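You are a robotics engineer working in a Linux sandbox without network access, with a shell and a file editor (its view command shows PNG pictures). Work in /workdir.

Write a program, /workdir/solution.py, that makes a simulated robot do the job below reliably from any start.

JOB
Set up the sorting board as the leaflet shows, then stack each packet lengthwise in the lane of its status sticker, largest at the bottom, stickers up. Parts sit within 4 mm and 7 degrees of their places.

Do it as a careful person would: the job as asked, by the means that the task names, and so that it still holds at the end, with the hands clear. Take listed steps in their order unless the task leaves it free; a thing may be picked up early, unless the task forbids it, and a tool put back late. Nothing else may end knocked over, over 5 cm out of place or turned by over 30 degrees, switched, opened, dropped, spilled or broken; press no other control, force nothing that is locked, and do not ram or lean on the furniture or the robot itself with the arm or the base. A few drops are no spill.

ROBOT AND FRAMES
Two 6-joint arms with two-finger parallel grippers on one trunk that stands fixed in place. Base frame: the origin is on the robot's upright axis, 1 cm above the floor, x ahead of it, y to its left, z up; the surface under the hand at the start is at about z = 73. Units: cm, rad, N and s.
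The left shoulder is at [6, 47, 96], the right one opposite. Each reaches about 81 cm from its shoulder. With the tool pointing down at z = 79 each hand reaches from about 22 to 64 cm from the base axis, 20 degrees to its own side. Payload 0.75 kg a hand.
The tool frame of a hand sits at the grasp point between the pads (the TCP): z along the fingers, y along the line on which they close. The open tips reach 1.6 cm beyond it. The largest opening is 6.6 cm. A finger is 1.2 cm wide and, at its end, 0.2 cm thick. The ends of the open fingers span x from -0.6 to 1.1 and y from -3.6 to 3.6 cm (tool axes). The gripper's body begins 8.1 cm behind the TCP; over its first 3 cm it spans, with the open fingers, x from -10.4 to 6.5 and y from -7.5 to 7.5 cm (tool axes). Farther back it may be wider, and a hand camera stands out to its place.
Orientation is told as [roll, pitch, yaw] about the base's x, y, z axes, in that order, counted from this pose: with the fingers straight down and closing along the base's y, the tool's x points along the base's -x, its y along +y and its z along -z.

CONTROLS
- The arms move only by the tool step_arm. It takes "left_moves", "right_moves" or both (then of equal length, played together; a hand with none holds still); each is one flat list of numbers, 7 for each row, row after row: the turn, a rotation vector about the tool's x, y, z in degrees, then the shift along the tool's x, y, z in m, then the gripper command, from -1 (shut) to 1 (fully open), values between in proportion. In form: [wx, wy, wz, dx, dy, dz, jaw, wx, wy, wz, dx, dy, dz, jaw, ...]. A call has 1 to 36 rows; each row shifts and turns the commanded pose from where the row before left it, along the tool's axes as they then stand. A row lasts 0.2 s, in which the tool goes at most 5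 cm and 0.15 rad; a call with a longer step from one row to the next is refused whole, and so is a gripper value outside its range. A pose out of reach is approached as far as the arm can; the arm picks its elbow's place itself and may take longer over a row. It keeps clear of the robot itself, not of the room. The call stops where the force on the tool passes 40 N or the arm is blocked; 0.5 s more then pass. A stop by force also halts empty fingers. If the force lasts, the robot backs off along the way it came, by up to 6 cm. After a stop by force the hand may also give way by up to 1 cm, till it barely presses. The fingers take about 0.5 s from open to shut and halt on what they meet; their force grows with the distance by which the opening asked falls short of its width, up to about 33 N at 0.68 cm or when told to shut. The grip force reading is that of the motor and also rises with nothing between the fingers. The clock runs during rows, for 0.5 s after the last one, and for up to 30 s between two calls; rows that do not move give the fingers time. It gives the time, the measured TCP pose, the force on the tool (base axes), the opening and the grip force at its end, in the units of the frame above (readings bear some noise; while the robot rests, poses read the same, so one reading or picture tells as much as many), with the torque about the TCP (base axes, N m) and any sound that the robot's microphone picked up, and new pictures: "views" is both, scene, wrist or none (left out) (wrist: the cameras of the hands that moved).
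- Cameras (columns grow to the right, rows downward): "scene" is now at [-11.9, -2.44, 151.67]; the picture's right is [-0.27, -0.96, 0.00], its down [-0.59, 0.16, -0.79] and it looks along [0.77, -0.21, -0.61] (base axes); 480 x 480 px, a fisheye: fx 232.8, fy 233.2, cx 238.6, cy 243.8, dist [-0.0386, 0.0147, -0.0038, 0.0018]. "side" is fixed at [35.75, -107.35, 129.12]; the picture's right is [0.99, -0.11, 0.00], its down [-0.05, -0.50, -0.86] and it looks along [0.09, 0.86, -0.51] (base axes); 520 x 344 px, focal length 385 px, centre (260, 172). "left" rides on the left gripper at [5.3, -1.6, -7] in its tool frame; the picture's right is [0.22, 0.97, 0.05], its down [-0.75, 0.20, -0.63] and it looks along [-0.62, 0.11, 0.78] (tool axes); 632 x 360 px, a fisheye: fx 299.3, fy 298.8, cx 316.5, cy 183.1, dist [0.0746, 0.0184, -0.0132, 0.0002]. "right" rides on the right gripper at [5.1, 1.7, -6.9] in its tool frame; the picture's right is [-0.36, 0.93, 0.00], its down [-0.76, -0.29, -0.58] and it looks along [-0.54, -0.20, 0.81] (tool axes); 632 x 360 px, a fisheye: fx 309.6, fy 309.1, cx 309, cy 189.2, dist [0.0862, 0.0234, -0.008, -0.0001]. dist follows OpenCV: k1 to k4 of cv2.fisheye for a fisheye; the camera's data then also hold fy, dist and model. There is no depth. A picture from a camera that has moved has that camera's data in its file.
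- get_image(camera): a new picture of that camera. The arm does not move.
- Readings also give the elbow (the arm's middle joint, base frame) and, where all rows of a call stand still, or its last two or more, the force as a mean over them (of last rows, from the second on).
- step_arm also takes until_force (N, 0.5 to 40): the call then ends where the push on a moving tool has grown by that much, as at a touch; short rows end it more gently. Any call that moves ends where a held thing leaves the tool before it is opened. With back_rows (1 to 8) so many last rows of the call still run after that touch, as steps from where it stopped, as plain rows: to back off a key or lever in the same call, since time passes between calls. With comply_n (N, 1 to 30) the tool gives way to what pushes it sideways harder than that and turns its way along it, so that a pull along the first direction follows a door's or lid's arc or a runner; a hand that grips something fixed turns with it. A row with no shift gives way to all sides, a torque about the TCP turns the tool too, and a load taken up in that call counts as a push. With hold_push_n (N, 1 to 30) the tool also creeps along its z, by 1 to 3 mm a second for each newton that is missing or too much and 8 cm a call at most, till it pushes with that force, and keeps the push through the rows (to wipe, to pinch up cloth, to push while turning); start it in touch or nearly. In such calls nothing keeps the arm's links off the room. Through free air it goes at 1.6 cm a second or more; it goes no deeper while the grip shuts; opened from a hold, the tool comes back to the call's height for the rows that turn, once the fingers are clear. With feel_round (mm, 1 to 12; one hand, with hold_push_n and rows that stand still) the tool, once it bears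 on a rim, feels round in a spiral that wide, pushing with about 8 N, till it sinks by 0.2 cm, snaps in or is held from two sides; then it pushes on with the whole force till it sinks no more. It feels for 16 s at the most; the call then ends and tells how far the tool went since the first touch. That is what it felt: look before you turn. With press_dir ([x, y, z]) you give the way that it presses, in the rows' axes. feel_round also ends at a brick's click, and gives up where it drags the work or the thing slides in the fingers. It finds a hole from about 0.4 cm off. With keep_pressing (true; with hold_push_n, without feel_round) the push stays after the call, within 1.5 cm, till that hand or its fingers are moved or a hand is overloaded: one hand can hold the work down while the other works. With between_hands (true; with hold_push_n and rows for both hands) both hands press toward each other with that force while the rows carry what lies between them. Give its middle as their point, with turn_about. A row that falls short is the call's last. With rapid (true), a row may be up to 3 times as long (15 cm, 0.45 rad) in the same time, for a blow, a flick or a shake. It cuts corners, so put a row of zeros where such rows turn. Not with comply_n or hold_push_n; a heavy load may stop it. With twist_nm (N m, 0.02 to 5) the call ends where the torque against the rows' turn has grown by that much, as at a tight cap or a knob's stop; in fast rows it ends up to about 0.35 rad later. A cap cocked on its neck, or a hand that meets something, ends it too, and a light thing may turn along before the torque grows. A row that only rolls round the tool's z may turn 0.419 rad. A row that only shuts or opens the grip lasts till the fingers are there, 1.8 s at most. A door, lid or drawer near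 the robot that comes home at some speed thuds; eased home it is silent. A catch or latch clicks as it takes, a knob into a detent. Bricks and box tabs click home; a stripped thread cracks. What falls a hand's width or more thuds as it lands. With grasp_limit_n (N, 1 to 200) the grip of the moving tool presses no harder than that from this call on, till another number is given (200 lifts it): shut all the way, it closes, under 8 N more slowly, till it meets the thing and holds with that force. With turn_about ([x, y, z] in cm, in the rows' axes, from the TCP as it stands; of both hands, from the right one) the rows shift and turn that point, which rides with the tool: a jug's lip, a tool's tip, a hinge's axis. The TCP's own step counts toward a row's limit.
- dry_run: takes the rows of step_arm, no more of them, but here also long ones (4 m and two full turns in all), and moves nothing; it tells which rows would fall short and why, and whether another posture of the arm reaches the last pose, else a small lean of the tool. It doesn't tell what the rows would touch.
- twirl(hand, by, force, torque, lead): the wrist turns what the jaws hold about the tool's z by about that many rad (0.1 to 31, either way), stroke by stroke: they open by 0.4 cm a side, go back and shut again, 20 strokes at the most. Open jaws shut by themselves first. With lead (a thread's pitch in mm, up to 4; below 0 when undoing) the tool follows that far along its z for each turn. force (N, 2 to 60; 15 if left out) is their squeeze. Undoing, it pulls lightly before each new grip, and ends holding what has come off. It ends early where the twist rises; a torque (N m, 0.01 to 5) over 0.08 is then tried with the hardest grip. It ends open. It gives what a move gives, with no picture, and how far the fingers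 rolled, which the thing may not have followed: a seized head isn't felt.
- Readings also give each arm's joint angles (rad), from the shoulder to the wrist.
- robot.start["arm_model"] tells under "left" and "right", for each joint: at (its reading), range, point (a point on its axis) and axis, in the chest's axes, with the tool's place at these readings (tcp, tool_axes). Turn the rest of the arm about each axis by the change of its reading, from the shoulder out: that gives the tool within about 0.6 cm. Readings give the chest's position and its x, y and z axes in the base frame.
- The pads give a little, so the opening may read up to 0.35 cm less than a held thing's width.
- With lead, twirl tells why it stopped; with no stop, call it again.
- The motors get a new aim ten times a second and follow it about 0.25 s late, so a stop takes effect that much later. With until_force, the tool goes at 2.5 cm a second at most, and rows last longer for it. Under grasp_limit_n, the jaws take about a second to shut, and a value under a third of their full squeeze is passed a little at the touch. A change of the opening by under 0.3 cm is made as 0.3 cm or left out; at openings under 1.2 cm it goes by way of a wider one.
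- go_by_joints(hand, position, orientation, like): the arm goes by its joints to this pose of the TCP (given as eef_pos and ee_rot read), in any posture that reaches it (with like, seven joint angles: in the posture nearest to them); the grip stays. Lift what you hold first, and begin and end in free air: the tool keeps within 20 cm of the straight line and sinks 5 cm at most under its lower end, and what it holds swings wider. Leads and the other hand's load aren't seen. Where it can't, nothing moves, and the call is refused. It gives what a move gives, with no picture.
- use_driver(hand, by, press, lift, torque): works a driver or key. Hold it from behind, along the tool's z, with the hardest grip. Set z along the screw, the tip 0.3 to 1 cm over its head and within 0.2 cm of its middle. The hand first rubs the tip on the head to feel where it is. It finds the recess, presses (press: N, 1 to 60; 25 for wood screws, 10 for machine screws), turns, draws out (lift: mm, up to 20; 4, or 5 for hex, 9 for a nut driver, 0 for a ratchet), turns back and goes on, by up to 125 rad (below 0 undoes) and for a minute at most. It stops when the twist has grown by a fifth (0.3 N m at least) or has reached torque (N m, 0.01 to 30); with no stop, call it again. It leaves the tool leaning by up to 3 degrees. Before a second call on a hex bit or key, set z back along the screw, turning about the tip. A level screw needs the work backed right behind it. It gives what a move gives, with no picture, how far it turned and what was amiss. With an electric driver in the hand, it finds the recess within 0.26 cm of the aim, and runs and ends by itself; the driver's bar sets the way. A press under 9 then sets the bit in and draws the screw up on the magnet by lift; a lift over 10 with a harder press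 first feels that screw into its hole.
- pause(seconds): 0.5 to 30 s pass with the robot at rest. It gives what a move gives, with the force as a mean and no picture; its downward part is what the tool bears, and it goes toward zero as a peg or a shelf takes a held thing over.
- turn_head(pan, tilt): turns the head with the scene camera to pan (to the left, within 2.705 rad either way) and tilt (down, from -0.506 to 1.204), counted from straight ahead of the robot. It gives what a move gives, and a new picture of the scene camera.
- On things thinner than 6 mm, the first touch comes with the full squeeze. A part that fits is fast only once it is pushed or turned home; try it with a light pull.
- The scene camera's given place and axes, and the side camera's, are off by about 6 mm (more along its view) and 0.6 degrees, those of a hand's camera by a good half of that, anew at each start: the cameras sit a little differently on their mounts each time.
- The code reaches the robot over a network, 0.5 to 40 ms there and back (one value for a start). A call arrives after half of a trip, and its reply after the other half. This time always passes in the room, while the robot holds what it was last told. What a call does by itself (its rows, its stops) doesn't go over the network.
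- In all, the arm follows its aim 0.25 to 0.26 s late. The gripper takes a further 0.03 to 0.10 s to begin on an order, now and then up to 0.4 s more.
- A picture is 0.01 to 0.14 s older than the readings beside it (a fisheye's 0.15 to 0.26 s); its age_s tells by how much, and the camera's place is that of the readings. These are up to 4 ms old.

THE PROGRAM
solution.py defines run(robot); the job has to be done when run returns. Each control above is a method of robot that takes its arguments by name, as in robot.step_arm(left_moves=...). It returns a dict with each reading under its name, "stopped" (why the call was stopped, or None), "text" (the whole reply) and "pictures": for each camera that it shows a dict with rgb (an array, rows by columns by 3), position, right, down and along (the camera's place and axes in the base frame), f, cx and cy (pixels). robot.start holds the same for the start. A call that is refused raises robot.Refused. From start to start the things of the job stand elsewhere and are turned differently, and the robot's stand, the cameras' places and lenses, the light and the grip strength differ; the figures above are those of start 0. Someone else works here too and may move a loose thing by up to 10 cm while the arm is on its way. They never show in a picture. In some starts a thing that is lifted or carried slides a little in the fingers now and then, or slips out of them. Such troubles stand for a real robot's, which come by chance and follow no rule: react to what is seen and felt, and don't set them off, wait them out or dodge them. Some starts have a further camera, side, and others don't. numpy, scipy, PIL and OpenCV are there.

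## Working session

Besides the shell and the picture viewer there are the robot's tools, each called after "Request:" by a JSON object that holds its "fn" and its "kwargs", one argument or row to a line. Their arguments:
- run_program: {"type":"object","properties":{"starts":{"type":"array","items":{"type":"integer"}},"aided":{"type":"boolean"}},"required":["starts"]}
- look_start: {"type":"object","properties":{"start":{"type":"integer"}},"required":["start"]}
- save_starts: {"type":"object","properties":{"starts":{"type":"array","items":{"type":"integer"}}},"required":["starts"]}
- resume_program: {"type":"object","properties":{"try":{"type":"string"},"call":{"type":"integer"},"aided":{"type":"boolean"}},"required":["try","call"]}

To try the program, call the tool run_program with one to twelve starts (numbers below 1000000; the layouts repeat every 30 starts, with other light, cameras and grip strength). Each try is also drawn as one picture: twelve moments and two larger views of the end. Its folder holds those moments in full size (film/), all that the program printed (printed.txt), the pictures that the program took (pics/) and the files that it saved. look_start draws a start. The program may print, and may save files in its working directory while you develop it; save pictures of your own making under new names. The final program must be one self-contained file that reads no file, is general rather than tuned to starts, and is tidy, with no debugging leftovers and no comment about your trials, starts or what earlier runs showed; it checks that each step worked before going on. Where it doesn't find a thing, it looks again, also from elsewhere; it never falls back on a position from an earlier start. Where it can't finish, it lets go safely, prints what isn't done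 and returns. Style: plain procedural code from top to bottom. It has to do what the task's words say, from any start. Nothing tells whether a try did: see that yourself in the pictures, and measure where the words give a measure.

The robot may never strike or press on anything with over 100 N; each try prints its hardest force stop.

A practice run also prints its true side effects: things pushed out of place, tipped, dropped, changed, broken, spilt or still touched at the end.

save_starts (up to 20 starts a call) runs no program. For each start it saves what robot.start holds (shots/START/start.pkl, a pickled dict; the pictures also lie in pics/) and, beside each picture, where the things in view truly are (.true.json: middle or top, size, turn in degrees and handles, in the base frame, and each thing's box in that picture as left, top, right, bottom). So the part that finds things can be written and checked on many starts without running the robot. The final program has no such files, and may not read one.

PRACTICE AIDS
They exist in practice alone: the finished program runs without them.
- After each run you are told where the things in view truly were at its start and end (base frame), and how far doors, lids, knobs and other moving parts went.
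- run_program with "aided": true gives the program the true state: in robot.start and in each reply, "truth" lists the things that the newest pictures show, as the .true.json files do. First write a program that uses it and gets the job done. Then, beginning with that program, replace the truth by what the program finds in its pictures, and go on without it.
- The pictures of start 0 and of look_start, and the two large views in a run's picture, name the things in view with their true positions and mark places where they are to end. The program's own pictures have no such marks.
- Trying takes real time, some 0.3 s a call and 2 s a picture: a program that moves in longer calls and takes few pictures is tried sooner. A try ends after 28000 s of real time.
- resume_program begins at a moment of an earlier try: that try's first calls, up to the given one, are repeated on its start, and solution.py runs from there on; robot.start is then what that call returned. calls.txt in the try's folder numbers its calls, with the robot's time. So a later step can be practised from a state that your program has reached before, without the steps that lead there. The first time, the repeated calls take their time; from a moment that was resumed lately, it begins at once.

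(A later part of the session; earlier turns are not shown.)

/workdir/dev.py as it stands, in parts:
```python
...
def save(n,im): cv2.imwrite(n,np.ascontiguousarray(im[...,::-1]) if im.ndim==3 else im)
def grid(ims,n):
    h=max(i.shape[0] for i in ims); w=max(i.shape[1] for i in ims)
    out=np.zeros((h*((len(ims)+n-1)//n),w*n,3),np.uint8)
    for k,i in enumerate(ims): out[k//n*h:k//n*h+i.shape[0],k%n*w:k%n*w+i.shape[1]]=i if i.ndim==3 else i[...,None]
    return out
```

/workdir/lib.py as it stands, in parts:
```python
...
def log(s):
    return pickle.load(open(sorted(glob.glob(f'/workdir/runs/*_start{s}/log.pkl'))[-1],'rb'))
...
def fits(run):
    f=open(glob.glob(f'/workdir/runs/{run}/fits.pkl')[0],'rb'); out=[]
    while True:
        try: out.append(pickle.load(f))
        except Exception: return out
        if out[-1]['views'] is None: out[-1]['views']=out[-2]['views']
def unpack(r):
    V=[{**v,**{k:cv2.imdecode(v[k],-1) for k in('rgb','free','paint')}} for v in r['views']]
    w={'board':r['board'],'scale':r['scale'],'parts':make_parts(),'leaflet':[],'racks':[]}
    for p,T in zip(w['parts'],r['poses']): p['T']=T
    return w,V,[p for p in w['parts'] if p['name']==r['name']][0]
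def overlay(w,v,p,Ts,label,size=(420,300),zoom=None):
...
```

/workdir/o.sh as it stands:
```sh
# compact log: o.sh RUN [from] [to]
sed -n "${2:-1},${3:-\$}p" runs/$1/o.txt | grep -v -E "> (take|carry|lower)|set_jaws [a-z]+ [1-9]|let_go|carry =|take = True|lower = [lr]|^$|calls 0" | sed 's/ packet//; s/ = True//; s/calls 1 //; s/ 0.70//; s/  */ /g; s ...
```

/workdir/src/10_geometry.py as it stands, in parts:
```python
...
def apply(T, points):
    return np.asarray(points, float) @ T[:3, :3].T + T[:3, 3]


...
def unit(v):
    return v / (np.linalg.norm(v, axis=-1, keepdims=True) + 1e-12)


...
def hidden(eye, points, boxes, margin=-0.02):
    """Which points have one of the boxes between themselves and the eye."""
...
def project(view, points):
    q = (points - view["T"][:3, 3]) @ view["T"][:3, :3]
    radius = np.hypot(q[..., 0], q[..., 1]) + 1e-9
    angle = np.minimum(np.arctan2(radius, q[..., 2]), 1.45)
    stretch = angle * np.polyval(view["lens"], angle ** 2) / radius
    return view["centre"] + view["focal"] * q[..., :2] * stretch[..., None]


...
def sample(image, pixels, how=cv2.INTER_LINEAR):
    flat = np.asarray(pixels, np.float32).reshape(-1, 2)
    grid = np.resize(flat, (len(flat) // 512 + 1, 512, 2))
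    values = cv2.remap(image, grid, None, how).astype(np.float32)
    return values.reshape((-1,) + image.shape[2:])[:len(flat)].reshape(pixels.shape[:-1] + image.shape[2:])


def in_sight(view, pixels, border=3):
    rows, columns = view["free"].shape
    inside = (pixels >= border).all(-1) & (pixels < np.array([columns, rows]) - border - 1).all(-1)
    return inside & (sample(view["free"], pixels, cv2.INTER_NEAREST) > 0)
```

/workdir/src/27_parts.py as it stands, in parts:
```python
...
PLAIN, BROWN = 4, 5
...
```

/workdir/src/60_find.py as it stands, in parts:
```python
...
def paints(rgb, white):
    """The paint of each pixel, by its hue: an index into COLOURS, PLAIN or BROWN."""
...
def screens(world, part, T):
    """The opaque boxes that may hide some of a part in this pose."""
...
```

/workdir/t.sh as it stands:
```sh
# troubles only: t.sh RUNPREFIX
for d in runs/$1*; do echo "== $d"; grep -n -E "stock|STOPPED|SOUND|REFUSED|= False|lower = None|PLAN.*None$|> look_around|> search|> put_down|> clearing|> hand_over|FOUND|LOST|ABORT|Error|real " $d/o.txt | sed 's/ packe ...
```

Request:
{"fn": "run_program", "kwargs": {
  "starts": [63,34,35,36,38,43]
}}

```text
start 63: the program ran to its end; ended at 1636 s after 776 calls; force stops 0; side effects: none; picture: runs/017_start63/film.png
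truly, at the start (base frame, cm): short lane divider middle [38.4, 9.2, 75.6], turned -4.0 degrees; short lane divider middle [38.4, -12.2, 75.6], turned -2.0 degrees; short lane divider middle [45.4, 7.6, 75.6], turned 1.0 degrees; short lane divider middle [47.0, 44.4, 75.6], turned 97.0 degrees; yellow lane sign middle [72.3, 27.0, 76.5], turned -93.0 degrees; blue lane sign middle [69.9, -33.4, 76.5], turned -91.0 degrees; green lane sign middle [69.6, -43.8, 76.5], turned -91.0 degrees; red lane sign middle [71.5, 37.6, 76.5], turned -91.0 degrees; large done packet middle [62.6, 32.1, 75.3], turned 92.0 degrees; large problem packet middle [47.0, 25.6, 75.5], turned -110.0 degrees; large in process packet middle [44.4, -27.6, 75.4], turned -94.0 degrees; large pending packet middle [42.4, -47.7, 75.2], turned -92.0 degrees; medium pending packet middle [46.3, 37.1, 74.8], turned 103.0 degrees; medium problem packet middle [58.4, 41.3, 75.1], turned 116.0 degrees; medium done packet middle [62.7, 24.8, 74.9], turned 90.0 degrees; small in process packet middle [45.4, -15.1, 74.6], turned -33.0 degrees
truly, at the end (base frame, cm): short lane divider middle [61.8, -2.9, 76.4], turned -91.0 degrees; short lane divider middle [61.5, -23.3, 76.4], turned -91.0 degrees; short lane divider middle [61.7, -13.1, 76.4], turned -91.0 degrees; short lane divider middle [62.3, 7.3, 76.4], turned -92.0 degrees; yellow lane sign middle [52.1, 12.6, 76.8], turned -91.0 degrees; blue lane sign middle [52.0, 2.5, 76.8], turned -91.0 degrees; green lane sign middle [51.7, -7.7, 76.8], turned -92.0 degrees; red lane sign middle [51.4, -18.0, 76.8], turned -91.0 degrees; large done packet middle [61.6, -7.9, 76.1], turned -91.0 degrees; large problem packet middle [61.5, -18.2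, 76.3], turned -92.0 degrees; large in process packet middle [61.9, 2.3, 76.2], turned -91.0 degrees; large pending packet middle [62.1, 12.3, 76.0], turned -91.0 degrees; medium pending packet middle [62.3, 12.6, 79.9], turned -91.0 degrees; medium problem packet middle [61.4, -18.2, 80.8], turned -91.0 degrees; medium done packet middle [61.4, -8.0, 80.2], turned -91.0 degrees; small in process packet middle [61.7, 2.3, 80.1], turned -89.0 degrees

start 34: the program ran to its end; ended at 1830 s after 847 calls; force stops 0; side effects: none; picture: runs/017_start34/film.png
truly, at the start (base frame, cm): short lane divider middle [34.0, 7.8, 77.3], turned -4.0 degrees; short lane divider middle [31.2, -14.2, 77.3], turned -7.0 degrees; short lane divider middle [40.6, 8.4, 77.3], turned 0.0 degrees; short lane divider middle [36.1, -14.6, 77.3], turned -13.0 degrees; yellow lane sign middle [68.3, 34.3, 78.3], turned -95.0 degrees; blue lane sign middle [59.2, -46.5, 78.3], turned -96.0 degrees; green lane sign middle [67.4, 23.8, 78.3], turned -94.0 degrees; red lane sign middle [60.3, -36.0, 78.3], turned -96.0 degrees; large done packet middle [45.7, 39.5, 77.0], turned 82.0 degrees; large problem packet middle [44.3, 29.9, 77.2], turned 76.0 degrees; large in process packet middle [36.1, -30.0, 77.1], turned 74.0 degrees; large pending packet middle [32.9, -46.8, 76.9], turned -88.0 degrees; medium pending packet middle [35.1, -38.9, 76.5], turned 83.0 degrees; medium problem packet middle [59.2, 34.1, 76.8], turned -100.0 degrees; medium done packet middle [42.0, 22.4, 76.6], turned 86.0 degrees; small in process packet middle [62.6, 41.7, 76.3], turned -12.0 degrees
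truly, at the end (base frame, cm): short lane divider middle [54.5, -5.1, 78.2], turned -96.0 degrees; short lane divider middle [53.6, -15.4, 78.2], turned 85.0 degrees; short lane divider middle [55.8, 5.2, 78.2], turned 84.0 degrees; short lane divider middle [52.6, -25.7, 78.2], turned 84.0 degrees; yellow lane sign middle [46.0, 11.5, 78.6], turned 84.0 degrees; blue lane sign middle [44.9, 1.1, 78.6], turned -96.0 degrees; green lane sign middle [43.9, -9.3, 78.6], turned -96.0 degrees; red lane sign middle [42.8, -19.6, 78.6], turned 84.0 degrees; large done packet middle [53.9, -10.2, 77.9], turned -96.0 degrees; large problem packet middle [53.2, -20.5, 78.1], turned -96.0 degrees; large in process packet middle [54.9, 0.2, 78.0], turned -96.0 degrees; large pending packet middle [56.0, 10.5, 77.8], turned -96.0 degrees; medium pending packet middle [56.2, 10.5, 81.7], turned -96.0 degrees; medium problem packet middle [53.2, -20.7, 82.6], turned -96.0 degrees; medium done packet middle [54.1, -10.2, 82.0], turned -96.0 degrees; small in process packet middle [55.0, 0.1, 81.9], turned -96.0 degrees

start 35: the program ran to its end; ended at 1428 s after 674 calls; force stops 0; side effects: none; picture: runs/017_start35/film.png
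truly, at the start (base frame, cm): short lane divider middle [30.8, 14.8, 77.3], turned -3.0 degrees; short lane divider middle [31.0, -6.5, 77.3], turned 1.0 degrees; short lane divider middle [37.8, 15.5, 77.3], turned -2.0 degrees; short lane divider middle [37.8, -4.7, 77.3], turned -1.0 degrees; yellow lane sign middle [60.7, -35.6, 78.2], turned -89.0 degrees; blue lane sign middle [60.9, 43.9, 78.2], turned -92.0 degrees; green lane sign middle [61.7, -24.6, 78.2], turned -90.0 degrees; red lane sign middle [58.6, 34.3, 78.2], turned -89.0 degrees; large done packet middle [33.4, -19.9, 76.9], turned -75.0 degrees; large problem packet middle [35.2, 31.3, 77.1], turned -75.0 degrees; large in process packet middle [33.6, 51.0, 77.0], turned -96.0 degrees; large pending packet middle [44.8, -40.6, 76.8], turned -99.0 degrees; medium pending packet middle [47.9, 47.6, 76.4], turned 97.0 degrees; medium problem packet middle [52.3, -34.1, 76.7], turned 82.0 degrees; medium done packet middle [49.4, 30.5, 76.5], turned 94.0 degrees; small in process packet middle [34.0, 39.6, 76.2], turned 68.0 degrees
truly, at the end (base frame, cm): short lane divider middle [51.5, 5.1, 78.1], turned -89.0 degrees; short lane divider middle [51.7, -15.6, 78.1], turned 91.0 degrees; short lane divider middle [51.4, 15.4, 78.1], turned -89.0 degrees; short lane divider middle [51.7, -5.3, 78.1], turned -89.0 degrees; yellow lane sign middle [41.2, 20.4, 78.5], turned 91.0 degrees; blue lane sign middle [41.3, 10.0, 78.5], turned -89.0 degrees; green lane sign middle [41.4, -0.2, 78.5], turned -90.0 degrees; red lane sign middle [41.5, -10.5, 78.5], turned -89.0 degrees; large done packet middle [51.4, 0.0, 77.8], turned -90.0 degrees; large problem packet middle [51.7, -10.4, 78.0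], turned -90.0 degrees; large in process packet middle [51.5, 10.1, 77.9], turned -89.0 degrees; large pending packet middle [51.5, 20.6, 77.7], turned -89.0 degrees; medium pending packet middle [51.5, 20.4, 81.6], turned -89.0 degrees; medium problem packet middle [51.8, -10.5, 82.5], turned -89.0 degrees; medium done packet middle [51.4, -0.1, 81.9], turned -90.0 degrees; small in process packet middle [51.5, 10.1, 81.8], turned -90.0 degrees

start 36: the program ran to its end; ended at 1609 s after 711 calls; force stops 0; side effects: none; picture: runs/017_start36/film.png
truly, at the start (base frame, cm): short lane divider middle [29.2, -5.5, 76.1], turned 10.0 degrees; short lane divider middle [31.0, -26.3, 76.1], turned 8.0 degrees; short lane divider middle [38.5, -5.4, 76.1], turned 7.0 degrees; short lane divider middle [37.1, -25.2, 76.1], turned 0.0 degrees; yellow lane sign middle [60.0, 14.7, 77.0], turned -88.0 degrees; blue lane sign middle [63.0, -44.7, 77.0], turned -90.0 degrees; green lane sign middle [58.6, 25.4, 77.0], turned -90.0 degrees; red lane sign middle [62.4, -56.3, 77.0], turned -88.0 degrees; large done packet middle [42.4, -41.3, 75.7], turned -93.0 degrees; large problem packet middle [34.3, 9.7, 76.0], turned -88.0 degrees; large in process packet middle [41.2, -52.0, 75.9], turned -98.0 degrees; large pending packet middle [38.3, -61.3, 75.6], turned -89.0 degrees; medium pending packet middle [33.0, 18.0, 75.2], turned 101.0 degrees; medium problem packet middle [51.3, 17.6, 75.5], turned -86.0 degrees; medium done packet middle [50.2, 9.4, 75.3], turned -93.0 degrees; small in process packet middle [51.6, 29.3, 75.0], turned -104.0 degrees
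truly, at the end (base frame, cm): short lane divider middle [52.3, -15.8, 76.9], turned 92.0 degrees; short lane divider middle [53.2, -36.3, 76.9], turned 92.0 degrees; short lane divider middle [52.0, -5.6, 76.9], turned -88.0 degrees; short lane divider middle [52.7, -26.1, 76.9], turned -88.0 degrees; yellow lane sign middle [41.7, -0.8, 77.3], turned -88.0 degrees; blue lane sign middle [42.0, -11.0, 77.3], turned 92.0 degrees; green lane sign middle [42.4, -21.3, 77.3], turned 92.0 degrees; red lane sign middle [42.8, -31.5, 77.3], turned -88.0 degrees; large done packet middle [52.5, -21.0, 76.6], turned -88.0 degrees; large problem packet middle [52.7, -31.2, 76.8], turned -88.0 degrees; large in process packet middle [52.0, -10.8, 76.7], turned -88.0 degrees; large pending packet middle [51.6, -0.5, 76.5], turned -88.0 degrees; medium pending packet middle [51.8, -0.4, 80.4], turned -88.0 degrees; medium problem packet middle [52.7, -31.2, 81.3], turned -88.0 degrees; medium done packet middle [52.6, -21.0, 80.7], turned -88.0 degrees; small in process packet middle [52.1, -10.9, 80.6], turned -88.0 degrees

start 38: the program ran to its end; ended at 1008 s after 483 calls; force stops 0; side effects: none; picture: runs/017_start38/film.png
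truly, at the start (base frame, cm): short lane divider middle [36.9, -4.0, 75.7], turned -168.0 degrees; short lane divider middle [41.9, -22.8, 75.7], turned -3.0 degrees; short lane divider middle [44.5, -3.7, 75.7], turned -1.0 degrees; short lane divider middle [49.3, -22.8, 75.7], turned -4.0 degrees; yellow lane sign middle [72.8, -40.8, 76.6], turned -89.0 degrees; blue lane sign middle [69.5, 19.4, 76.6], turned 92.0 degrees; green lane sign middle [67.3, 30.4, 76.6], turned -85.0 degrees; red lane sign middle [74.0, -51.5, 76.6], turned 97.0 degrees; large done packet middle [39.6, 32.0, 75.4], turned -107.0 degrees; large problem packet middle [41.7, 10.9, 75.6], turned -87.0 degrees; large in process packet middle [41.5, 20.3, 75.5], turned -82.0 degrees; large pending packet middle [49.4, -56.8, 75.3], turned -101.0 degrees; medium pending packet middle [50.6, -38.8, 74.9], turned 57.0 degrees; medium problem packet middle [59.5, 14.1, 75.2], turned 99.0 degrees; medium done packet middle [51.4, -49.7, 75.0], turned -103.0 degrees; small in process packet middle [59.3, 34.3, 74.6], turned -95.0 degrees
truly, at the end (base frame, cm): short lane divider middle [62.5, -11.0, 76.5], turned 96.0 degrees; short lane divider middle [64.5, -31.9, 76.5], turned -85.0 degrees; short lane divider middle [61.4, -0.7, 76.5], turned -85.0 degrees; short lane divider middle [63.5, -21.5, 76.5], turned -85.0 degrees; yellow lane sign middle [53.7, -28.4, 77.7], turned 95.0 degrees; blue lane sign middle [51.7, -6.9, 76.9], turned 95.0 degrees; green lane sign middle [52.7, -17.2, 76.9], turned -85.0 degrees; red lane sign middle [71.6, -51.8, 75.5], turned 94.0 degrees; large done packet middle [39.6, 32.0, 75.4], turned -107.0 degrees; large problem packet middle [41.7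, 10.9, 75.6], turned -87.0 degrees; large in process packet middle [41.5, 20.3, 75.5], turned -82.0 degrees; large pending packet middle [49.4, -56.8, 75.3], turned -101.0 degrees; medium pending packet middle [50.6, -38.8, 74.9], turned 57.0 degrees; medium problem packet middle [59.5, 14.1, 75.2], turned 99.0 degrees; medium done packet middle [51.4, -49.7, 75.0], turned -103.0 degrees; small in process packet middle [59.3, 34.3, 74.6], turned -95.0 degrees
ABORT trouble

start 43: the program ran to its end; ended at 1016 s after 473 calls; force stops 1, the hardest at 40 N; side effects: none; picture: runs/017_start43/film.png
truly, at the start (base frame, cm): short lane divider middle [36.1, 0.3, 76.9], turned 1.0 degrees; short lane divider middle [33.1, -20.3, 76.9], turned -4.0 degrees; short lane divider middle [41.8, -5.2, 76.9], turned -10.0 degrees; short lane divider middle [40.9, -25.6, 76.9], turned 152.0 degrees; yellow lane sign middle [61.7, -49.4, 77.8], turned -97.0 degrees; blue lane sign middle [59.6, -58.0, 77.8], turned -95.0 degrees; green lane sign middle [68.9, 11.6, 77.8], turned 83.0 degrees; red lane sign middle [69.1, 21.5, 77.8], turned 84.0 degrees; large done packet middle [44.7, 26.2, 76.7], turned -98.0 degrees; large problem packet middle [41.5, 12.5, 76.8], turned -96.0 degrees; large in process packet middle [36.4, -42.3, 76.7], turned 68.0 degrees; large pending packet middle [33.7, -59.7, 76.6], turned -106.0 degrees; medium pending packet middle [43.0, 19.5, 76.2], turned 82.0 degrees; medium problem packet middle [61.2, 17.3, 76.5], turned -95.0 degrees; medium done packet middle [32.6, -51.2, 76.3], turned -116.0 degrees; small in process packet middle [61.5, 27.4, 76.0], turned 142.0 degrees
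truly, at the end (base frame, cm): short lane divider middle [57.8, -8.5, 77.7], turned -97.0 degrees; short lane divider middle [55.5, -27.2, 77.7], turned -97.0 degrees; short lane divider middle [56.7, -18.0, 77.7], turned -97.0 degrees; short lane divider middle [54.4, -36.6, 77.7], turned -97.0 degrees; yellow lane sign middle [61.7, -49.4, 77.8], turned -97.0 degrees; blue lane sign middle [48.0, -12.1, 78.1], turned 83.0 degrees; green lane sign middle [46.9, -21.4, 78.1], turned 83.0 degrees; red lane sign middle [45.8, -30.8, 78.1], turned -97.0 degrees; large done packet middle [44.7, 26.2, 76.7], turned -98.0 degrees; large problem packet middle [41.5, 12.5, 76.8], turned -96.0 degrees; large in process packet middle [36.4, -42.3, 76.7], turned 68.0 degrees; large pending packet middle [33.7, -59.7, 76.6], turned -106.0 degrees; medium pending packet middle [43.0, 19.5, 76.2], turned 82.0 degrees; medium problem packet middle [61.2, 17.3, 76.5], turned -95.0 degrees; medium done packet middle [32.6, -51.2, 76.3], turned -116.0 degrees; small in process packet middle [61.5, 27.4, 76.0], turned 142.0 degrees
ABORT trouble
```

```bash
cd /workdir; cp -r src bak/src_017; sh t.sh 017 | grep -v "confirm.*False"
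```

```text
== runs/017_start34
1 #103 stock True k 1.037 [54.86 -5.07 75.78] -5.7 ('yellow', 'blue', 'green', 'red') missing ['red sign']
202 #243 > search red sign
221 #269 LOST red sign
242 #294 FOUND red sign [ 60.52 -35.92 75.28] up [-0.01 0. 1. ]
270 #307 lower = None 
278 #315 lower = None 
1083 #803 inspect = False 
1177:END 1830.3 #847 real 1595 cpu 112
ly:2/2.4 lb:1/2.2 lg:2/2.4 lr:2/1.1 my:2/1.3 mg:2/1.1 mr:2/2.1 sy:3/2.3 sb:1/2.5 sg:1/0.7 sr:1/0.4 ys:1/1.4 bs:1/1.2 gs:1/1.1 rs:1/1.4 d1:1/2.0 d2:2/0.6 d3:1/2.2 d4:1/0.8 
== runs/017_start35
1 #107 stock True k 1.033 [52.89 4.96 75.45] 0.6 ('yellow', 'blue', 'green', 'red') missing []
168 #221 take = False 
169 #221 > look_around [ 62. -35.8 78.2]
920:END 1428.3 #674 real 1213 cpu 85
ly:2/2.6 lb:1/1.0 lg:1/3.0 lr:2/0.6 my:1/1.9 mg:1/2.0 mr:1/1.1 sy:1/1.6 sb:1/1.0 sg:1/1.2 sr:2/1.7 ys:3/1.3 bs:1/1.4 gs:1/0.9 rs:1/0.7 d1:1/1.7 d2:1/1.1 d3:1/1.8 d4:1/1.4 
== runs/017_start36
1 #107 stock True k 1.026 [ 52.91 -15.27 74.53] 2.5 ('yellow', 'blue', 'green', 'red') missing []
722 #553 take = False 
723 #553 > look_around [32. -1.1 75.2]
733 #574 FOUND small red [34.53 7.62 73.66] up [ 0. -0. 1.]
849 #641 STOPPED stopped in row 8 (right hand): the held thing left the tool; the commanded pose is now the measured one
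850 #641 glide right 1.20 = False calls 1 mm [ 0.9 0.6 -16.5] deg 0.3 F [3. 4. 0.]
855 #643 > search small blue
856 #643 > look_around [31.8 -2. 80.7]
864 #663 FOUND small blue [31.84 -1.21 73.47] up [ 0. -0. 1.]
994:END 1609.0 #711 real 1334 cpu 90
ly:1/1.9 lb:1/3.0 lg:1/0.5 lr:1/1.9 my:1/2.0 mg:2/1.8 mr:2/1.1 sy:1/2.8 sb:3/2.3 sg:1/0.8 sr:3/1.6 ys:1/1.5 bs:1/2.1 gs:2/2.0 rs:1/1.7 d1:1/1.4 d2:1/1.1 d3:1/2.1 d4:1/1.8 
== runs/017_start38
1 #98 stock True k 1.045 [ 63. -10. 73.9] 6.6 ('yellow', 'blue', 'green', 'red') missing []
258 #274 take = False 
259 #274 > look_around [ 74. -39.6 76.5]
281 #294 settle left = False calls 6 mm [-3.8 1.1 -9.2] deg 1.7 F [ 5. -1. 1.]
283 #295 take = False 
284 #295 > look_around [69.5 20.6 76.6]
316 #317 lower = None 
400 #373 take = False 
401 #373 > look_around [ 75.4 -50.2 76.5]
419 #383 FOUND red sign [ 70.6 -50.84 76.96] up [ 0.83 0. -0.56]
422 #383 PLAN red sign None
483 #424 lower = None 
523 #453 STOPPED stopped in row 9 (right hand): the held thing left the tool; the commanded pose is now the measured one
524 #453 glide right 1.20 = False calls 1 mm [-0.8 -0.4 -3.8] deg 0.2 F [ 1. 1. -0.]
529 #455 > search yellow sign
530 #455 > look_around [ 54.7 -29.3 85.5]
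547 #466 FOUND yellow sign [ 55.86 -26.69 74.88] up [-0.25 0.11 0.96]
560 #471 take = False 
561 #471 > look_around [ 55.2 -26.4 77.8]
575:ABORT trouble
584:END 1007.7 #483 real 863 cpu 70
ys:5/317.1 bs:3/1.6 gs:2/1.6 rs:1/302.2 d1:1/0.9 d2:1/0.6 d3:1/1.2 d4:1/1.2 
== runs/017_start43
1 #103 stock True k 0.939 [ 56.51 -18.25 75.48] -7.0 ('yellow', 'blue', 'green', 'red') missing []
177 #230 STOPPED stopped in row 2 (left hand): the force on the tool passed its limit at 40 N (the readings are from after the stop); the co
197 #246 lower = None 
275 #301 STOPPED stopped in row 1 (left hand): the arm was blocked; the commanded pose is now the measured one
391 #389 take = False 
392 #389 > look_around [ 61.5 -49.8 77.9]
406 #402 take = False 
407 #402 > look_around [ 61.5 -49.8 77.9]
421 #418 take = False 
422 #418 > look_around [ 61.5 -49.8 78. ]
436 #432 take = False 
437 #432 > look_around [ 61.5 -49.8 78. ]
451 #445 take = False 
452 #445 > look_around [ 61.4 -49.7 77.9]
466 #461 take = False 
467 #461 > look_around [ 61.5 -49.8 78. ]
475:ABORT trouble
484:END 1016.1 #473 real 868 cpu 63
ys:6/482.8 bs:1/0.6 gs:2/0.8 rs:2/0.5 d1:1/1.2 d2:1/0.8 d3:1/2.0 d4:1/1.6 
== runs/017_start63
1 #105 stock True k 1.021 [61.52 -2.88 74.04] -1.6 ('yellow', 'blue', 'green', 'red') missing []
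1107:END 1635.7 #776 real 1434 cpu 96
ly:2/1.0 lb:2/0.7 lg:2/1.3 lr:2/1.0 my:1/2.2 mg:2/3.4 mr:2/0.7 sy:2/0.4 sb:2/2.7 sg:2/0.7 sr:1/1.4 ys:1/1.1 bs:1/1.1 gs:1/1.0 rs:2/1.0 d1:1/1.3 d2:1/0.7 d3:1/2.2 d4:1/1.7 
```

```bash
cd /workdir && sh o.sh 017_start43 163 205; echo ...; sh o.sh 017_start43 262 278; echo ...;  sh o.sh 017_start43 380 406
```

```text
218 PLAN red sign move(l[l30 tip[0. -1.5 3.9] r-22 c3.4] -> l[l30 tip[0. -1.5 3.9] r0 c3.4] at [49. -3.1 75.5] yaw 173 last False c6.7)
222 fit48 red sign v1 sup 0.81 paint 0.96 n 75 mm [0.3 -0.6 -0.3] deg [0.1 0. -0.1]
222 confirm red sign seat mm [170.8 547. -2.6] deg 0.8
223 glide left mm [-0.5 -0.4 -1.3] deg 0.1 F [4. -0. 3.]
224 fit49 red sign v1 sup 0.82 paint 0.98 n 100 mm [0.1 -0.9 -0.4] deg [-0. 0.1 0.3]
224 confirm red sign seat mm [171.1 546.1 -3. ] deg 1.0
225 glide left mm [-2.2 -0.7 -4.1] deg 0.7 F [-13. 4. 3.]
227 settle left calls 2 mm [2. 0.2 2.3] deg 1.0 F [-12. 3. 2.]
228 set_jaws left 0 open 0.81 N 22.3
229 glide left 1.20 mm [-7.7 -1. -46.2] deg 3.8 F [24. -6. -14.]
230 STOPPED stopped in row 2 (left hand): the force on the tool passed its limit at 40 N (the readings are from after the stop); the commanded pose is
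231 glide left 1.20 mm [1.9 -1.2 15.1] deg 1.4 F [-0. 1. -4.]
231 plan_carry left False = move(l[l29 tip[0. -1.6 4.1] r0 c0.0] -> l[l29 tip[0. -1.6 4.1] r0 c0.0] at [49. -3.1 75.5] yaw 173 last False c3.2) 
235 go_to_see right red sign 
237 fit50 red sign v2 sup 0.72 paint 0.98 n 162 mm [-0.3 0.6 -0.6] deg [-0.1 0.3 -0.2]
237 fit51 red sign v2 sup 0.72 paint 0.98 n 162 mm [-0.3 0.6 -0.6] deg [-0.1 0.3 -0.2]
237 fit52 red sign v2 sup 0.72 paint 0.98 n 162 mm [-0.3 0.6 -0.6] deg [-0.1 0.3 -0.2]
238 glide left mm [-0.6 0.4 0.8] deg 0.2 F [15. -13. -3.]
240 fit53 red sign v2 sup 0.73 paint 0.98 n 161 mm [0.4 0.1 0.2] deg [0.2 -0.4 0.3]
240 fit54 red sign v2 sup 0.72 paint 0.98 n 161 mm [0.4 0.1 0.2] deg [0.2 -0.4 0.3]
240 fit55 red sign v2 sup 0.72 paint 0.98 n 161 mm [0.4 0.1 0.2] deg [0.2 -0.4 0.3]
241 glide left mm [-0.1 -0.2 2.1] deg 0.3 F [-12. 9. 2.]
242 settle left mm [0.6 1.2 -0.5] deg 0.2 F [-7. 7. 3.]
243 glide left 0.35 mm [0.4 -1.1 1.6] deg 0.1 F [-11. 10. 2.]
244 glide left 0.35 False mm [0.1 -1. 1.3] deg 0.3 F [-12. 11. 2.]
246 fit56 red sign v2 sup 0.60 paint 0.94 n 86 mm [2.9 0. -0. ] deg [-0.3 -2.4 2.4]
246 fit57 red sign v2 sup 0.60 paint 0.94 n 86 mm [2.9 -0. -0.1] deg [-0.4 -2.4 2.4]
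246 fit58 red sign v2 sup 0.59 paint 0.94 n 87 mm [2.6 0. -0. ] deg [-0.5 -2.3 2.1]
246 lower = None 
247 glide left 1.20 mm [0.9 -0.1 -1.9] deg 0.3 F [-1. 0. -6.]
247 plan_carry left False = move(l[l29 tip[0. -1.5 4.1] r0 c0.0] -> l[l29 tip[0. -1.5 4.1] r0 c0.0] at [38. -8. 74.7] yaw -165 last False c11.1) 
251 go_to_see right red sign 
253 fit59 red sign v2 sup 0.83 paint 1.00 n 157 mm [-2.4 -1.5 0.1] deg [-1. 2.3 -2.2]
253 fit60 red sign v2 sup 0.83 paint 1.00 n 157 mm [-2.4 -1.5 0.1] deg [-1. 2.3 -2.2]
253 fit61 red sign v2 sup 0.83 paint 1.00 n 157 mm [-2.4 -1.5 0.1] deg [-1. 2.3 -2.2]
254 glide left mm [-1.1 1.4 2.6] deg 0.3 F [2. -2. 3.]
...
295 fit78 green sign v1 sup 0.75 paint 0.98 n 74 mm [1.3 -0.5 -0.3] deg [-0.1 -0.2 -0.6]
295 confirm green sign seat mm [180.6 354.4 -2.3] deg 0.4
296 glide left mm [-0.9 1.1 -0. ] deg 0.4 F [0. 0. 3.]
297 fit79 green sign v1 sup 0.81 paint 0.88 n 98 mm [-0.7 0.6 0.1] deg [0.1 0.4 -0.1]
297 confirm green sign seat mm [179.9 354.9 -2.2] deg 0.6
298 glide left mm [0.9 -0.1 0.8] deg 0.4 F [-15. 6. 3.]
299 set_jaws left 0 open 0.89 N 22.1
300 glide left 1.20 mm [-10.9 1.4 -55.2] deg 4.7 F [20. -9. -14.]
301 STOPPED stopped in row 1 (left hand): the arm was blocked; the commanded pose is now the measured one
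302 glide left 1.20 mm [2.8 -2.5 19.1] deg 2.1 F [-0. 1. -5.]
302 plan_carry left False = move(l[l-30 tip[0. 2. 4.5] r0 c0.0] -> l[l-30 tip[0. 2. 4.5] r0 c0.0] at [49. -3.1 75.5] yaw -7 last False c3.2) 
305 go_to_see right green sign 
...
384 fit113 blue sign v2 sup 0.59 paint 0.97 n 177 mm [0.3 0.4 -0.2] deg [-0. 0.1 0.7]
384 confirm blue sign seat mm [0.3 0.5 -0.2] deg 0.7
384 PLAN yellow sign move(r[l22 tip[0. 0. 3.4] r0 c0.2] -> r[l22 tip[0. 0. 3.4] r0 c0.2] at [49. -3.1 75.5] yaw -7 last True c0.4)
388 fit114 yellow sign v1 sup 0.75 paint 0.19 n 107 mm [-0.5 0. -0.2] deg [-0.1 -0.3 -0. ]
388 confirm yellow sign = False seat mm [180.2 -447.5 -3.3] deg 0.1
389 glide right 1.20 mm [1.3 -0.9 -5.1] deg 1.3 F [0. -0. -4.]
389 take = False 
389 > look_around [61.5 -49.8 77.9]
399 fit115 yellow sign v5 sup 0.67 paint 0.61 n 632 mm [0.7 -0. 0.1] deg [0.1 -0.7 0.2]
399 confirm yellow sign seat mm [180.5 -447.6 -3.2] deg 0.7
399 fit116 divider 2 v5 sup 0.68 paint 0.85 n 1336 mm [0.3 0.1 0.3] deg [-0. -0. -0.1]
399 confirm divider 2 seat mm [-0. 0. 0.4] deg 0.2
399 fit117 small green v5 sup 0.59 paint 0.81 n 1059 mm [0.3 0.2 -0.2] deg [0.1 -0. -0.5]
399 confirm small green seat mm [29.4 -203.1 -82. ] deg 83.9
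399 look_around = None 
399 PLAN yellow sign move(r[l22 tip[0. 0. 3.4] r0 c0.2] -> r[l22 tip[0. 0. 3.4] r0 c0.2] at [49. -3.1 75.5] yaw -7 last True c0.4)
401 fit118 yellow sign v1 sup 0.75 paint 0.19 n 107 mm [-1. 0.2 -0.3] deg [-0. 0.2 -0.3]
401 confirm yellow sign = False seat mm [180.5 -447.6 -3.2] deg 0.7
402 glide right 1.20 mm [1.6 -1.2 0.8] deg 0.5 F [0. -0. -5.]
402 take = False 
```

```bash
cd /workdir && sh o.sh 017_start38 240 318 | grep -v confirm; echo ...; sh o.sh 017_start38 386 401 | grep -v confirm
```

```text
266 fit71 green sign v2 sup 0.60 paint 1.00 n 169 mm [-0.2 0.8 1.8] deg [0.1 -0.2 0.4]
266 PLAN red sign move(r[l7 tip[0. 0. 4.1] r30 c4.9] -> r[l7 tip[0. 0. 4.1] r0 c0.1] at [54.6 -26.8 73.9] yaw 7 last True c5.0)
266 PLAN blue sign move(l[l38 tip[0. -2.3 4.6] r-15 c2.8] -> l[l38 tip[0. -2.3 4.6] r0 c1.2] at [52.2 -6. 73.9] yaw -173 last True c4.0)
266 PLAN yellow sign move(r[l0 tip[0. 0. 4.6] r-30 c4.9] -> r[l0 tip[0. 0. 4.6] r0 c4.9] at [54.6 -26.8 73.9] yaw -173 last False c9.0)
270 fit72 yellow sign v1 sup 0.63 paint 0.67 n 126 mm [1.7 -1.5 -0.2] deg [-0.1 0. 0.2]
271 glide right mm [-1.8 0.1 -2.4] deg 0.4 F [3. 0. 3.]
272 settle right mm [0. 0.2 -0.7] deg 0.7 F [-11. -1. -2.]
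273 fit73 yellow sign v1 sup 0.61 paint 0.38 n 115 mm [0. 0.2 -0.2] deg [-0.1 0. -0.3]
274 glide right 1.20 mm [-0.3 0.6 -3.4] deg 0.7 F [0. 1. -6.]
274 take = False 
274 > look_around [74. -39.6 76.5]
284 fit74 divider 3 v5 sup 0.77 paint 0.85 n 1431 mm [-2.1 -0.4 -1.1] deg [0.2 -0. 0. ]
284 fit75 yellow sign v5 sup 0.75 paint 0.71 n 613 mm [-1.7 0.6 1.1] deg [-0.1 -0.3 -0.1]
284 fit76 red sign v5 sup 0.68 paint 0.98 n 610 mm [-1.2 -0.6 2.6] deg [0. -0.2 -0. ]
284 fit77 small red v5 sup 0.61 paint 0.98 n 1160 mm [-1.4 -0.9 0.3] deg [-0.3 0. -0.5]
284 fit78 small green v5 sup 0.57 paint 0.84 n 1080 mm [0.8 -0.5 -0.2] deg [0. 0. -1.]
284 look_around = None 
284 PLAN yellow sign move(r[l0 tip[0. 0. 4.6] r-30 c4.9] -> r[l0 tip[0. 0. 4.6] r0 c4.9] at [54.6 -26.8 73.9] yaw -173 last False c8.9)
284 PLAN red sign move(r[l7 tip[0. 0. 4.1] r30 c4.9] -> r[l7 tip[0. 0. 4.1] r0 c0.1] at [54.6 -26.8 73.9] yaw 7 last True c5.0)
284 PLAN blue sign move(l[l38 tip[0. -2.3 4.6] r-15 c2.8] -> l[l38 tip[0. -2.3 4.6] r0 c1.2] at [52.2 -6. 73.9] yaw -173 last True c4.0)
287 fit79 blue sign v1 sup 0.62 paint 1.00 n 77 mm [1.3 -0.8 0.1] deg [-0.1 0. 0.1]
288 glide left mm [-2.6 0.3 -4.1] deg 0.5 F [-11. 3. 2.]
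294 settle left = False calls 6 mm [-3.8 1.1 -9.2] deg 1.7 F [5. -1. 1.]
295 glide left 1.20 mm [1.6 -0.4 8. ] deg 0.8 F [-3. 0. -3.]
295 take = False 
295 > look_around [69.5 20.6 76.6]
303 fit80 blue sign v4 sup 0.74 paint 0.89 n 504 mm [-2.2 1. 0. ] deg [-0. -0.4 0.2]
303 fit81 medium red v4 sup 0.60 paint 0.99 n 971 mm [-1.4 0.1 0.2] deg [-0.1 0.1 -0.4]
303 fit82 small yellow v4 sup 0.61 paint 0.99 n 812 mm [0. 0.6 -0. ] deg [0.1 -0.1 0.3]
303 look_around = None 
303 PLAN blue sign move(l[l38 tip[0. -1.2 4.6] r-15 c2.7] -> l[l38 tip[0. -1.2 4.6] r0 c1.1] at [52.2 -6. 73.9] yaw -173 last True c3.7)
303 PLAN yellow sign move(r[l0 tip[0. 0. 4.6] r-30 c4.9] -> r[l0 tip[0. 0. 4.6] r0 c4.9] at [54.6 -26.8 73.9] yaw -173 last False c8.9)
303 PLAN red sign move(r[l7 tip[0. 0. 4.1] r30 c4.9] -> r[l7 tip[0. 0. 4.1] r0 c0.1] at [54.6 -26.8 73.9] yaw 7 last True c5.0)
305 fit83 blue sign v1 sup 0.53 paint 1.00 n 64 mm [1.7 -1.6 -0. ] deg [-0. -0. -0.7]
306 glide left mm [0.1 0.1 -1.4] deg 0.4 F [-16. 4. 2.]
307 fit84 blue sign v1 sup 0.61 paint 0.81 n 92 mm [0.6 -0.3 -0.1] deg [-0.3 -0. 0.4]
308 glide left mm [3.7 -1.6 19.2] deg 1.7 F [-27. 6. 7.]
311 settle left calls 3 mm [-0.5 0.1 2.6] deg 1.1 F [-3. 1. 5.]
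312 set_jaws left 0 open 0.41 N 33.1
313 glide left 1.20 mm [-1. -0.1 -7. ] deg 0.7 F [15. -3. -4.]
315 go_to_see right blue sign 
317 fit85 blue sign v2 sup 0.76 paint 0.96 n 166 mm [0.1 1.4 0.4] deg [-0.2 -0.5 -0.1]
317 fit86 blue sign v2 sup 0.76 paint 0.96 n 166 mm [0.1 1.4 0.4] deg [-0.2 -0.5 -0.1]
317 fit87 blue sign v2 sup 0.76 paint 0.96 n 167 mm [0.1 1.4 0.4] deg [-0.2 -0.5 -0.1]
317 lower = None 
318 glide left 1.20 mm [0.7 -0.7 4. ] deg 0.4 F [-3. 3. -4.]
318 plan_carry left True = move(l[l36 tip[-0. -1. 4.8] r0 c0.0] -> l[l36 tip[-0. -1. 4.8] r0 c0.0] at [50.9 4.4 73.9] yaw -173 last False c3.3) 
...
363 PLAN red sign move(r[l7 tip[0. 0. 4.1] r30 c4.9] -> r[l7 tip[0. 0. 4.1] r0 c0.1] at [54.6 -26.8 73.9] yaw 7 last True c5.0)
367 fit110 red sign v1 sup 0.80 paint 1.00 n 123 mm [1.2 -0.4 0.9] deg [0.1 0.5 0.6]
368 glide right mm [0.9 0.8 0.2] deg 0.2 F [-12. 1. 1.]
369 fit111 red sign v1 sup 0.74 paint 1.00 n 109 mm [-0.5 -0.5 -0.1] deg [0.1 -0.1 -0.1]
370 glide right mm [-0.5 0.3 -0.5] deg 0.2 F [1. -0. 4.]
371 set_jaws right 0 open 1.05 N 33.0
373 glide right 1.20 mm [0.9 -0.7 -1.7] deg 0.5 F [-1. -0. -5.]
373 take = False 
373 > look_around [75.4 -50.2 76.5]
```

```bash
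cd /workdir && python3 - <<'E'
exec(open('lib.py').read())
ims=[]
for s,ns in ((43,(48,49,79,114)),(38,(73,84,111))):
  F=fits('017_start%d'%s)
  for n in ns:
    r=F[n]; w,V,p=unpack(r); ims.append(overlay(w,V[0],p,[r['fit']['T']],'%d %d %s'%(s,n,p['name']),size=(400,330),zoom=1.6))
r=F[76]; w,V,p=unpack(r)
for v in V[:2]: ims.append(overlay(w,v,p,[r['fit']['T']],'76',size=(400,330),zoom=2.5))
save('v/a.png',grid(ims,3))
E
```

```text
(no output)
```

View /workdir/v/a.png

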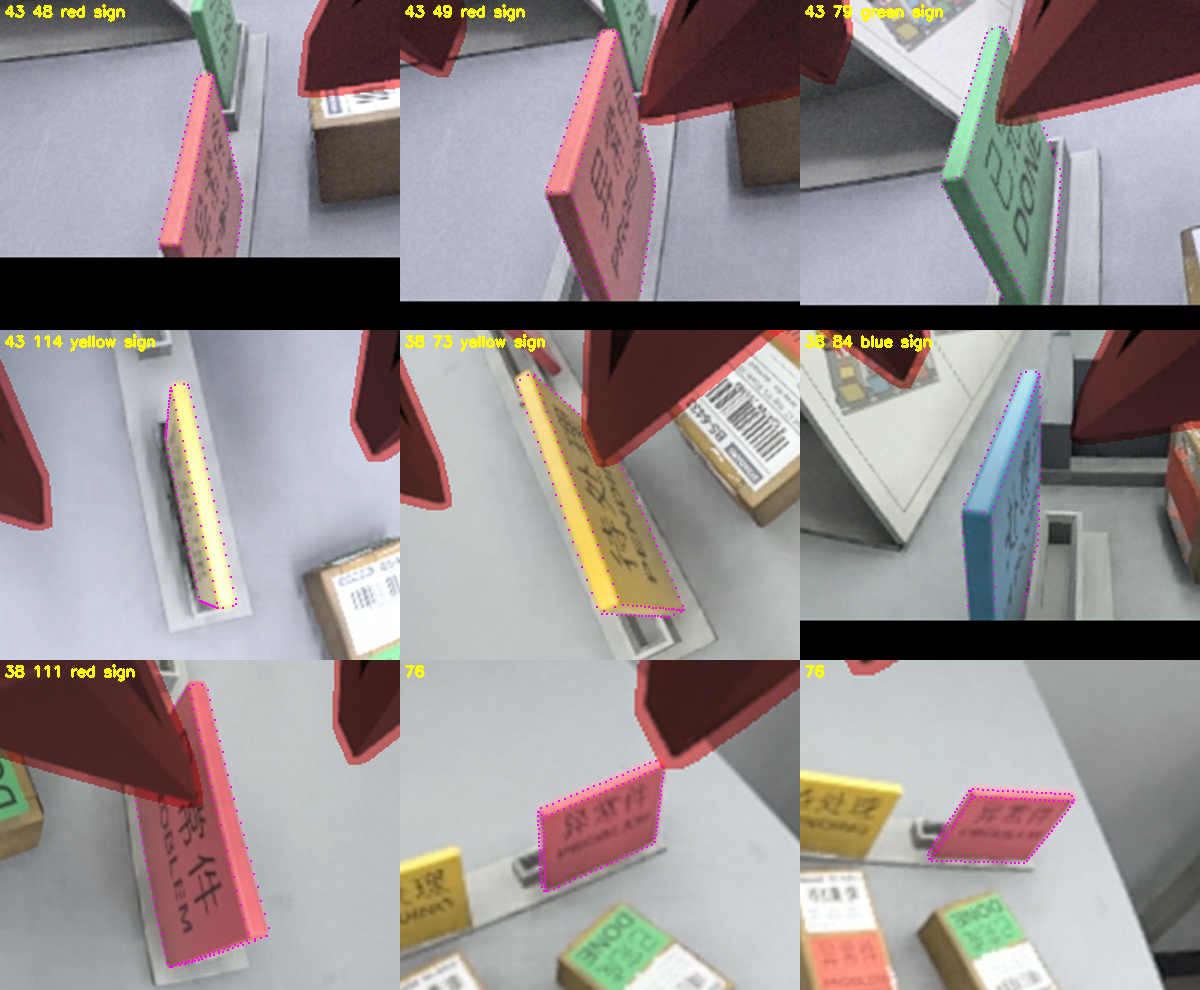

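```bash
cd /workdir && sed -i 's/| cut -c1-150$/| cut -c1-150 | awk '"'"'{k=$1 $3 $4; if ($2 ~ \/^fit\/ \&\& k==p) next; p=($2 ~ \/^fit\/)?k:""; print}'"'"'/' o.sh; sh o.sh 017_start34 258 292 | grep -v confirm; sh o.sh 017_start38 468 485| grep -v confirm; cat > m51.py <<'E'
from lib import *
D={0:[],1:[],2:[]}
for run in sorted(glob.glob('runs/01[67]_start*')):
  for r in fits(run[5:])[::2]:
    if r['fit']['support']<.55 or not ('yellow' in r['name'] or 'large' in r['name']): continue
    w,V,p=unpack(r); T=r['fit']['T']; ot=screens(w,p,T); sk=p['skin'][p['skin'][:,7]>0]; P=apply(T,sk[:,:3]*w['scale']); A=pickle.load(open(glob.glob(run+'/ck_*')[0],'rb'))['arms']
    for v in V:
        e=v['T'][:3,3]; px=project(v,P); m=in_sight(v,px)&~hidden(e,P,ot)&((unit(e-P)*(sk[:,3:6]@T[:3,:3].T)).sum(1)>.25); wh=A[v['hand']]['white']
        c=np.log(sample(cv2.GaussianBlur(v['rgb'],(0,0),.8),px)*wh.mean()/wh+8); uv=np.c_[c[:,0]-c[:,1],c[:,2]-c[:,1]]
        D[0 if p['kind']=='sign' else 1].append(uv[m&(sk[:,6]==0)]); D[2].append(uv[m&(sk[:,6]==BROWN)])
im=np.zeros((500,400,3))
for k in D:
    a=np.concatenate(D[k]); h=np.histogram2d(-a[:,1],a[:,0],(125,100),((-.1,2.4),(-.25,.75)))[0]; im[...,k]=cv2.resize(255*np.minimum(h/len(a)*1000,1)**.6,(400,500),interpolation=0)
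u,v=np.meshgrid(np.linspace(-.25,.75,400),-np.linspace(-.1,2.4,500)); pt=paints(np.float32(np.stack([150*np.exp(u)-8,142+0*u,150*np.exp(v)-8],-1)),np.ones(3))
im[(pt!=np.roll(pt,1,0))|(pt!=np.roll(pt,1,1))]=128; save('v/a.png',im.astype(np.uint8)); pickle.dump(D,open('hue.pkl','wb'))
E
python3 m51.py
```

```text
299 glide right mm [0. -0. 0.] deg 0.1 F [4. 1. 3.]
300 set_jaws right 0 open 0.41 N 33.1
301 glide right 1.20 mm [1.5 0.6 0.8] deg 0.2 F [-2. -0. -5.]
305 go_to_see left red sign 
307 fit82 red sign v2 sup 0.72 paint 0.13 n 173 mm [0.1 0.2 1.6] deg [0.1 0.1 0.2]
307 lower = None 
308 glide right 1.20 mm [-0.2 0.3 1.7] deg 0.3 F [-1. -1. -6.]
308 plan_carry right True = move(r[l-7 tip[0. 0. 4.] r0 c0.0] -> r[l-7 tip[0. 0. 4.] r0 c0.1] at [43.1 -19.5 75.8] yaw -6 last True c0.1) 
313 go_to_see left red sign 
315 fit85 red sign v2 sup 0.73 paint 0.33 n 157 mm [0.1 0.3 0.9] deg [0.1 0.1 0.8]
315 lower = None 
316 glide right 1.20 mm [0.1 -0.1 0.3] deg 0.3 F [-2. -1. -6.]
316 plan_carry right True = move(r[l-7 tip[0. 0. 4.] r0 c0.0] -> r[l-7 tip[0. 0. 4.] r0 c0.1] at [43.1 -19.5 75.8] yaw -6 last True c0.1) 
321 go_to_see left red sign 
323 fit88 red sign v2 sup 0.73 paint 0.28 n 157 mm [0.2 0.3 1.1] deg [0.1 0.2 0.5]
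324 glide right mm [0.8 0.9 1.8] deg 0.4 F [8. 7. -2.]
326 fit91 red sign v2 sup 0.71 paint 0.33 n 155 mm [0.2 0.1 1.6] deg [0.2 0.1 0.4]
327 glide right mm [1.4 -0.1 0.7] deg 0.3 F [2. 2. 4.]
328 settle right mm [0.2 0.2 0.4] deg 0.5 F [2. 0. -1.]
416 glide right mm [0.9 -0.6 1.4] deg 0.1 F [1. 1. 4.]
417 fit137 yellow sign v1 sup 0.78 paint 1.00 n 88 mm [-0.1 1.6 -0.9] deg [-0.1 -0.2 0.3]
418 glide right mm [0.3 -0.4 1.6] deg 0.3 F [2. 1. 2.]
419 set_jaws right 0 open 0.41 N 33.3
420 glide right 1.20 mm [1.4 -0.8 -0.1] deg 0.2 F [-1. 0. -5.]
422 go_to_see left yellow sign 
424 fit138 yellow sign v2 sup 0.63 paint 0.93 n 167 mm [0.6 -2.3 -0.6] deg [-0.6 0.1 -0.6]
424 lower = None 
425 glide right 1.20 mm [0.1 -1.8 -1. ] deg 0.3 F [-12. -9. -1.]
425 plan_carry right True = move(r[l-38 tip[0. 1.6 4.8] r0 c0.0] -> r[l-38 tip[0. 1.6 4.8] r0 c0.0] at [54.6 -26.8 73.9] yaw -173 last False c4.3) 
```

View /workdir/v/a.png

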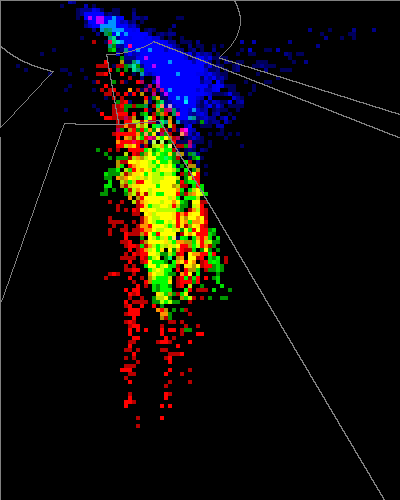

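```bash
cd /workdir && cat > m51.py <<'E'
from lib import *
D={}
for run in sorted(glob.glob('runs/01[67]_start*')):
  A=pickle.load(open(glob.glob(run+'/ck_*')[0],'rb'))['arms']; last=None
  for r in fits(run[5:]):
    if r['fit']['support']<.55 or 'divider' in r['name'] or (r['t'],r['name'])==last: continue
    last=r['t'],r['name']
    w,V,p=unpack(r); T=r['fit']['T']; ot=screens(w,p,T); sk=p['skin'][p['skin'][:,7]>0]; P=apply(T,sk[:,:3]*w['scale'])
    for v in V[:3]:
        e=v['T'][:3,3]; px=project(v,P); m=in_sight(v,px)&~hidden(e,P,ot)&((unit(e-P)*(sk[:,3:6]@T[:3,:3].T)).sum(1)>.25); wh=A[v['hand']]['white']
        L=np.float32(np.log(cv2.GaussianBlur(v['rgb'],(0,0),.8)*wh.mean()/wh+8)); U=np.dstack([L[...,0]-L[...,1],L[...,2]-L[...,1],L[...,1]]); uv=sample(U,px)
        for c in range(6): D.setdefault((run[-2:]+v['hand'][0],'ybgrPB'[c]+p['kind'][0]),[]).append(uv[m&(sk[:,6]==c)])
        D.setdefault((run[-2:]+v['hand'][0],'all'),[]).append(U[::20,::20][v['free'][::20,::20]>0])
pickle.dump({k:np.concatenate(v) for k,v in D.items()},open('hue.pkl','wb'))
E
python3 m51.py; cat > m52.py <<'E'
from lib import *
D=pickle.load(open('hue.pkl','rb')); ims=[]
col={'y':(1,1,0),'b':(.2,.5,1),'g':(0,1,0),'r':(1,0,0),'P':(1,1,1),'B':(1,0,1),'a':(.5,.5,.5)}
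u,v=np.meshgrid(np.linspace(-.9,.9,216),-np.linspace(-.7,1.1,216)); pt=paints(np.float32(np.stack([150*np.exp(u)-8,142+0*u,150*np.exp(v)-8],-1)),np.ones(3))
for cam in sorted({k[0] for k in D}):
    im=np.zeros((216,216,3))
    for (c,k),a in D.items():
        if c==cam and len(a) and (k[1]!='p' or k[0] in 'BP'): im+=(255*np.minimum(np.histogram2d(-a[:,1],a[:,0],108,((-.7,1.1),(-.9,.9)))[0]/len(a)*(100 if k!='all' else 300),1)**.6).repeat(2,0).repeat(2,1)[...,None]*col[k[0]]
    im[(pt!=np.roll(pt,1,0))|(pt!=np.roll(pt,1,1))]=90; im=im.clip(0,255).astype(np.uint8); cv2.putText(im,cam,(170,15),0,.5,(255,255,255)); ims.append(im)
save('v/a.png',grid(ims,5))
E
python3 m52.py
```

```text
(no output)
```

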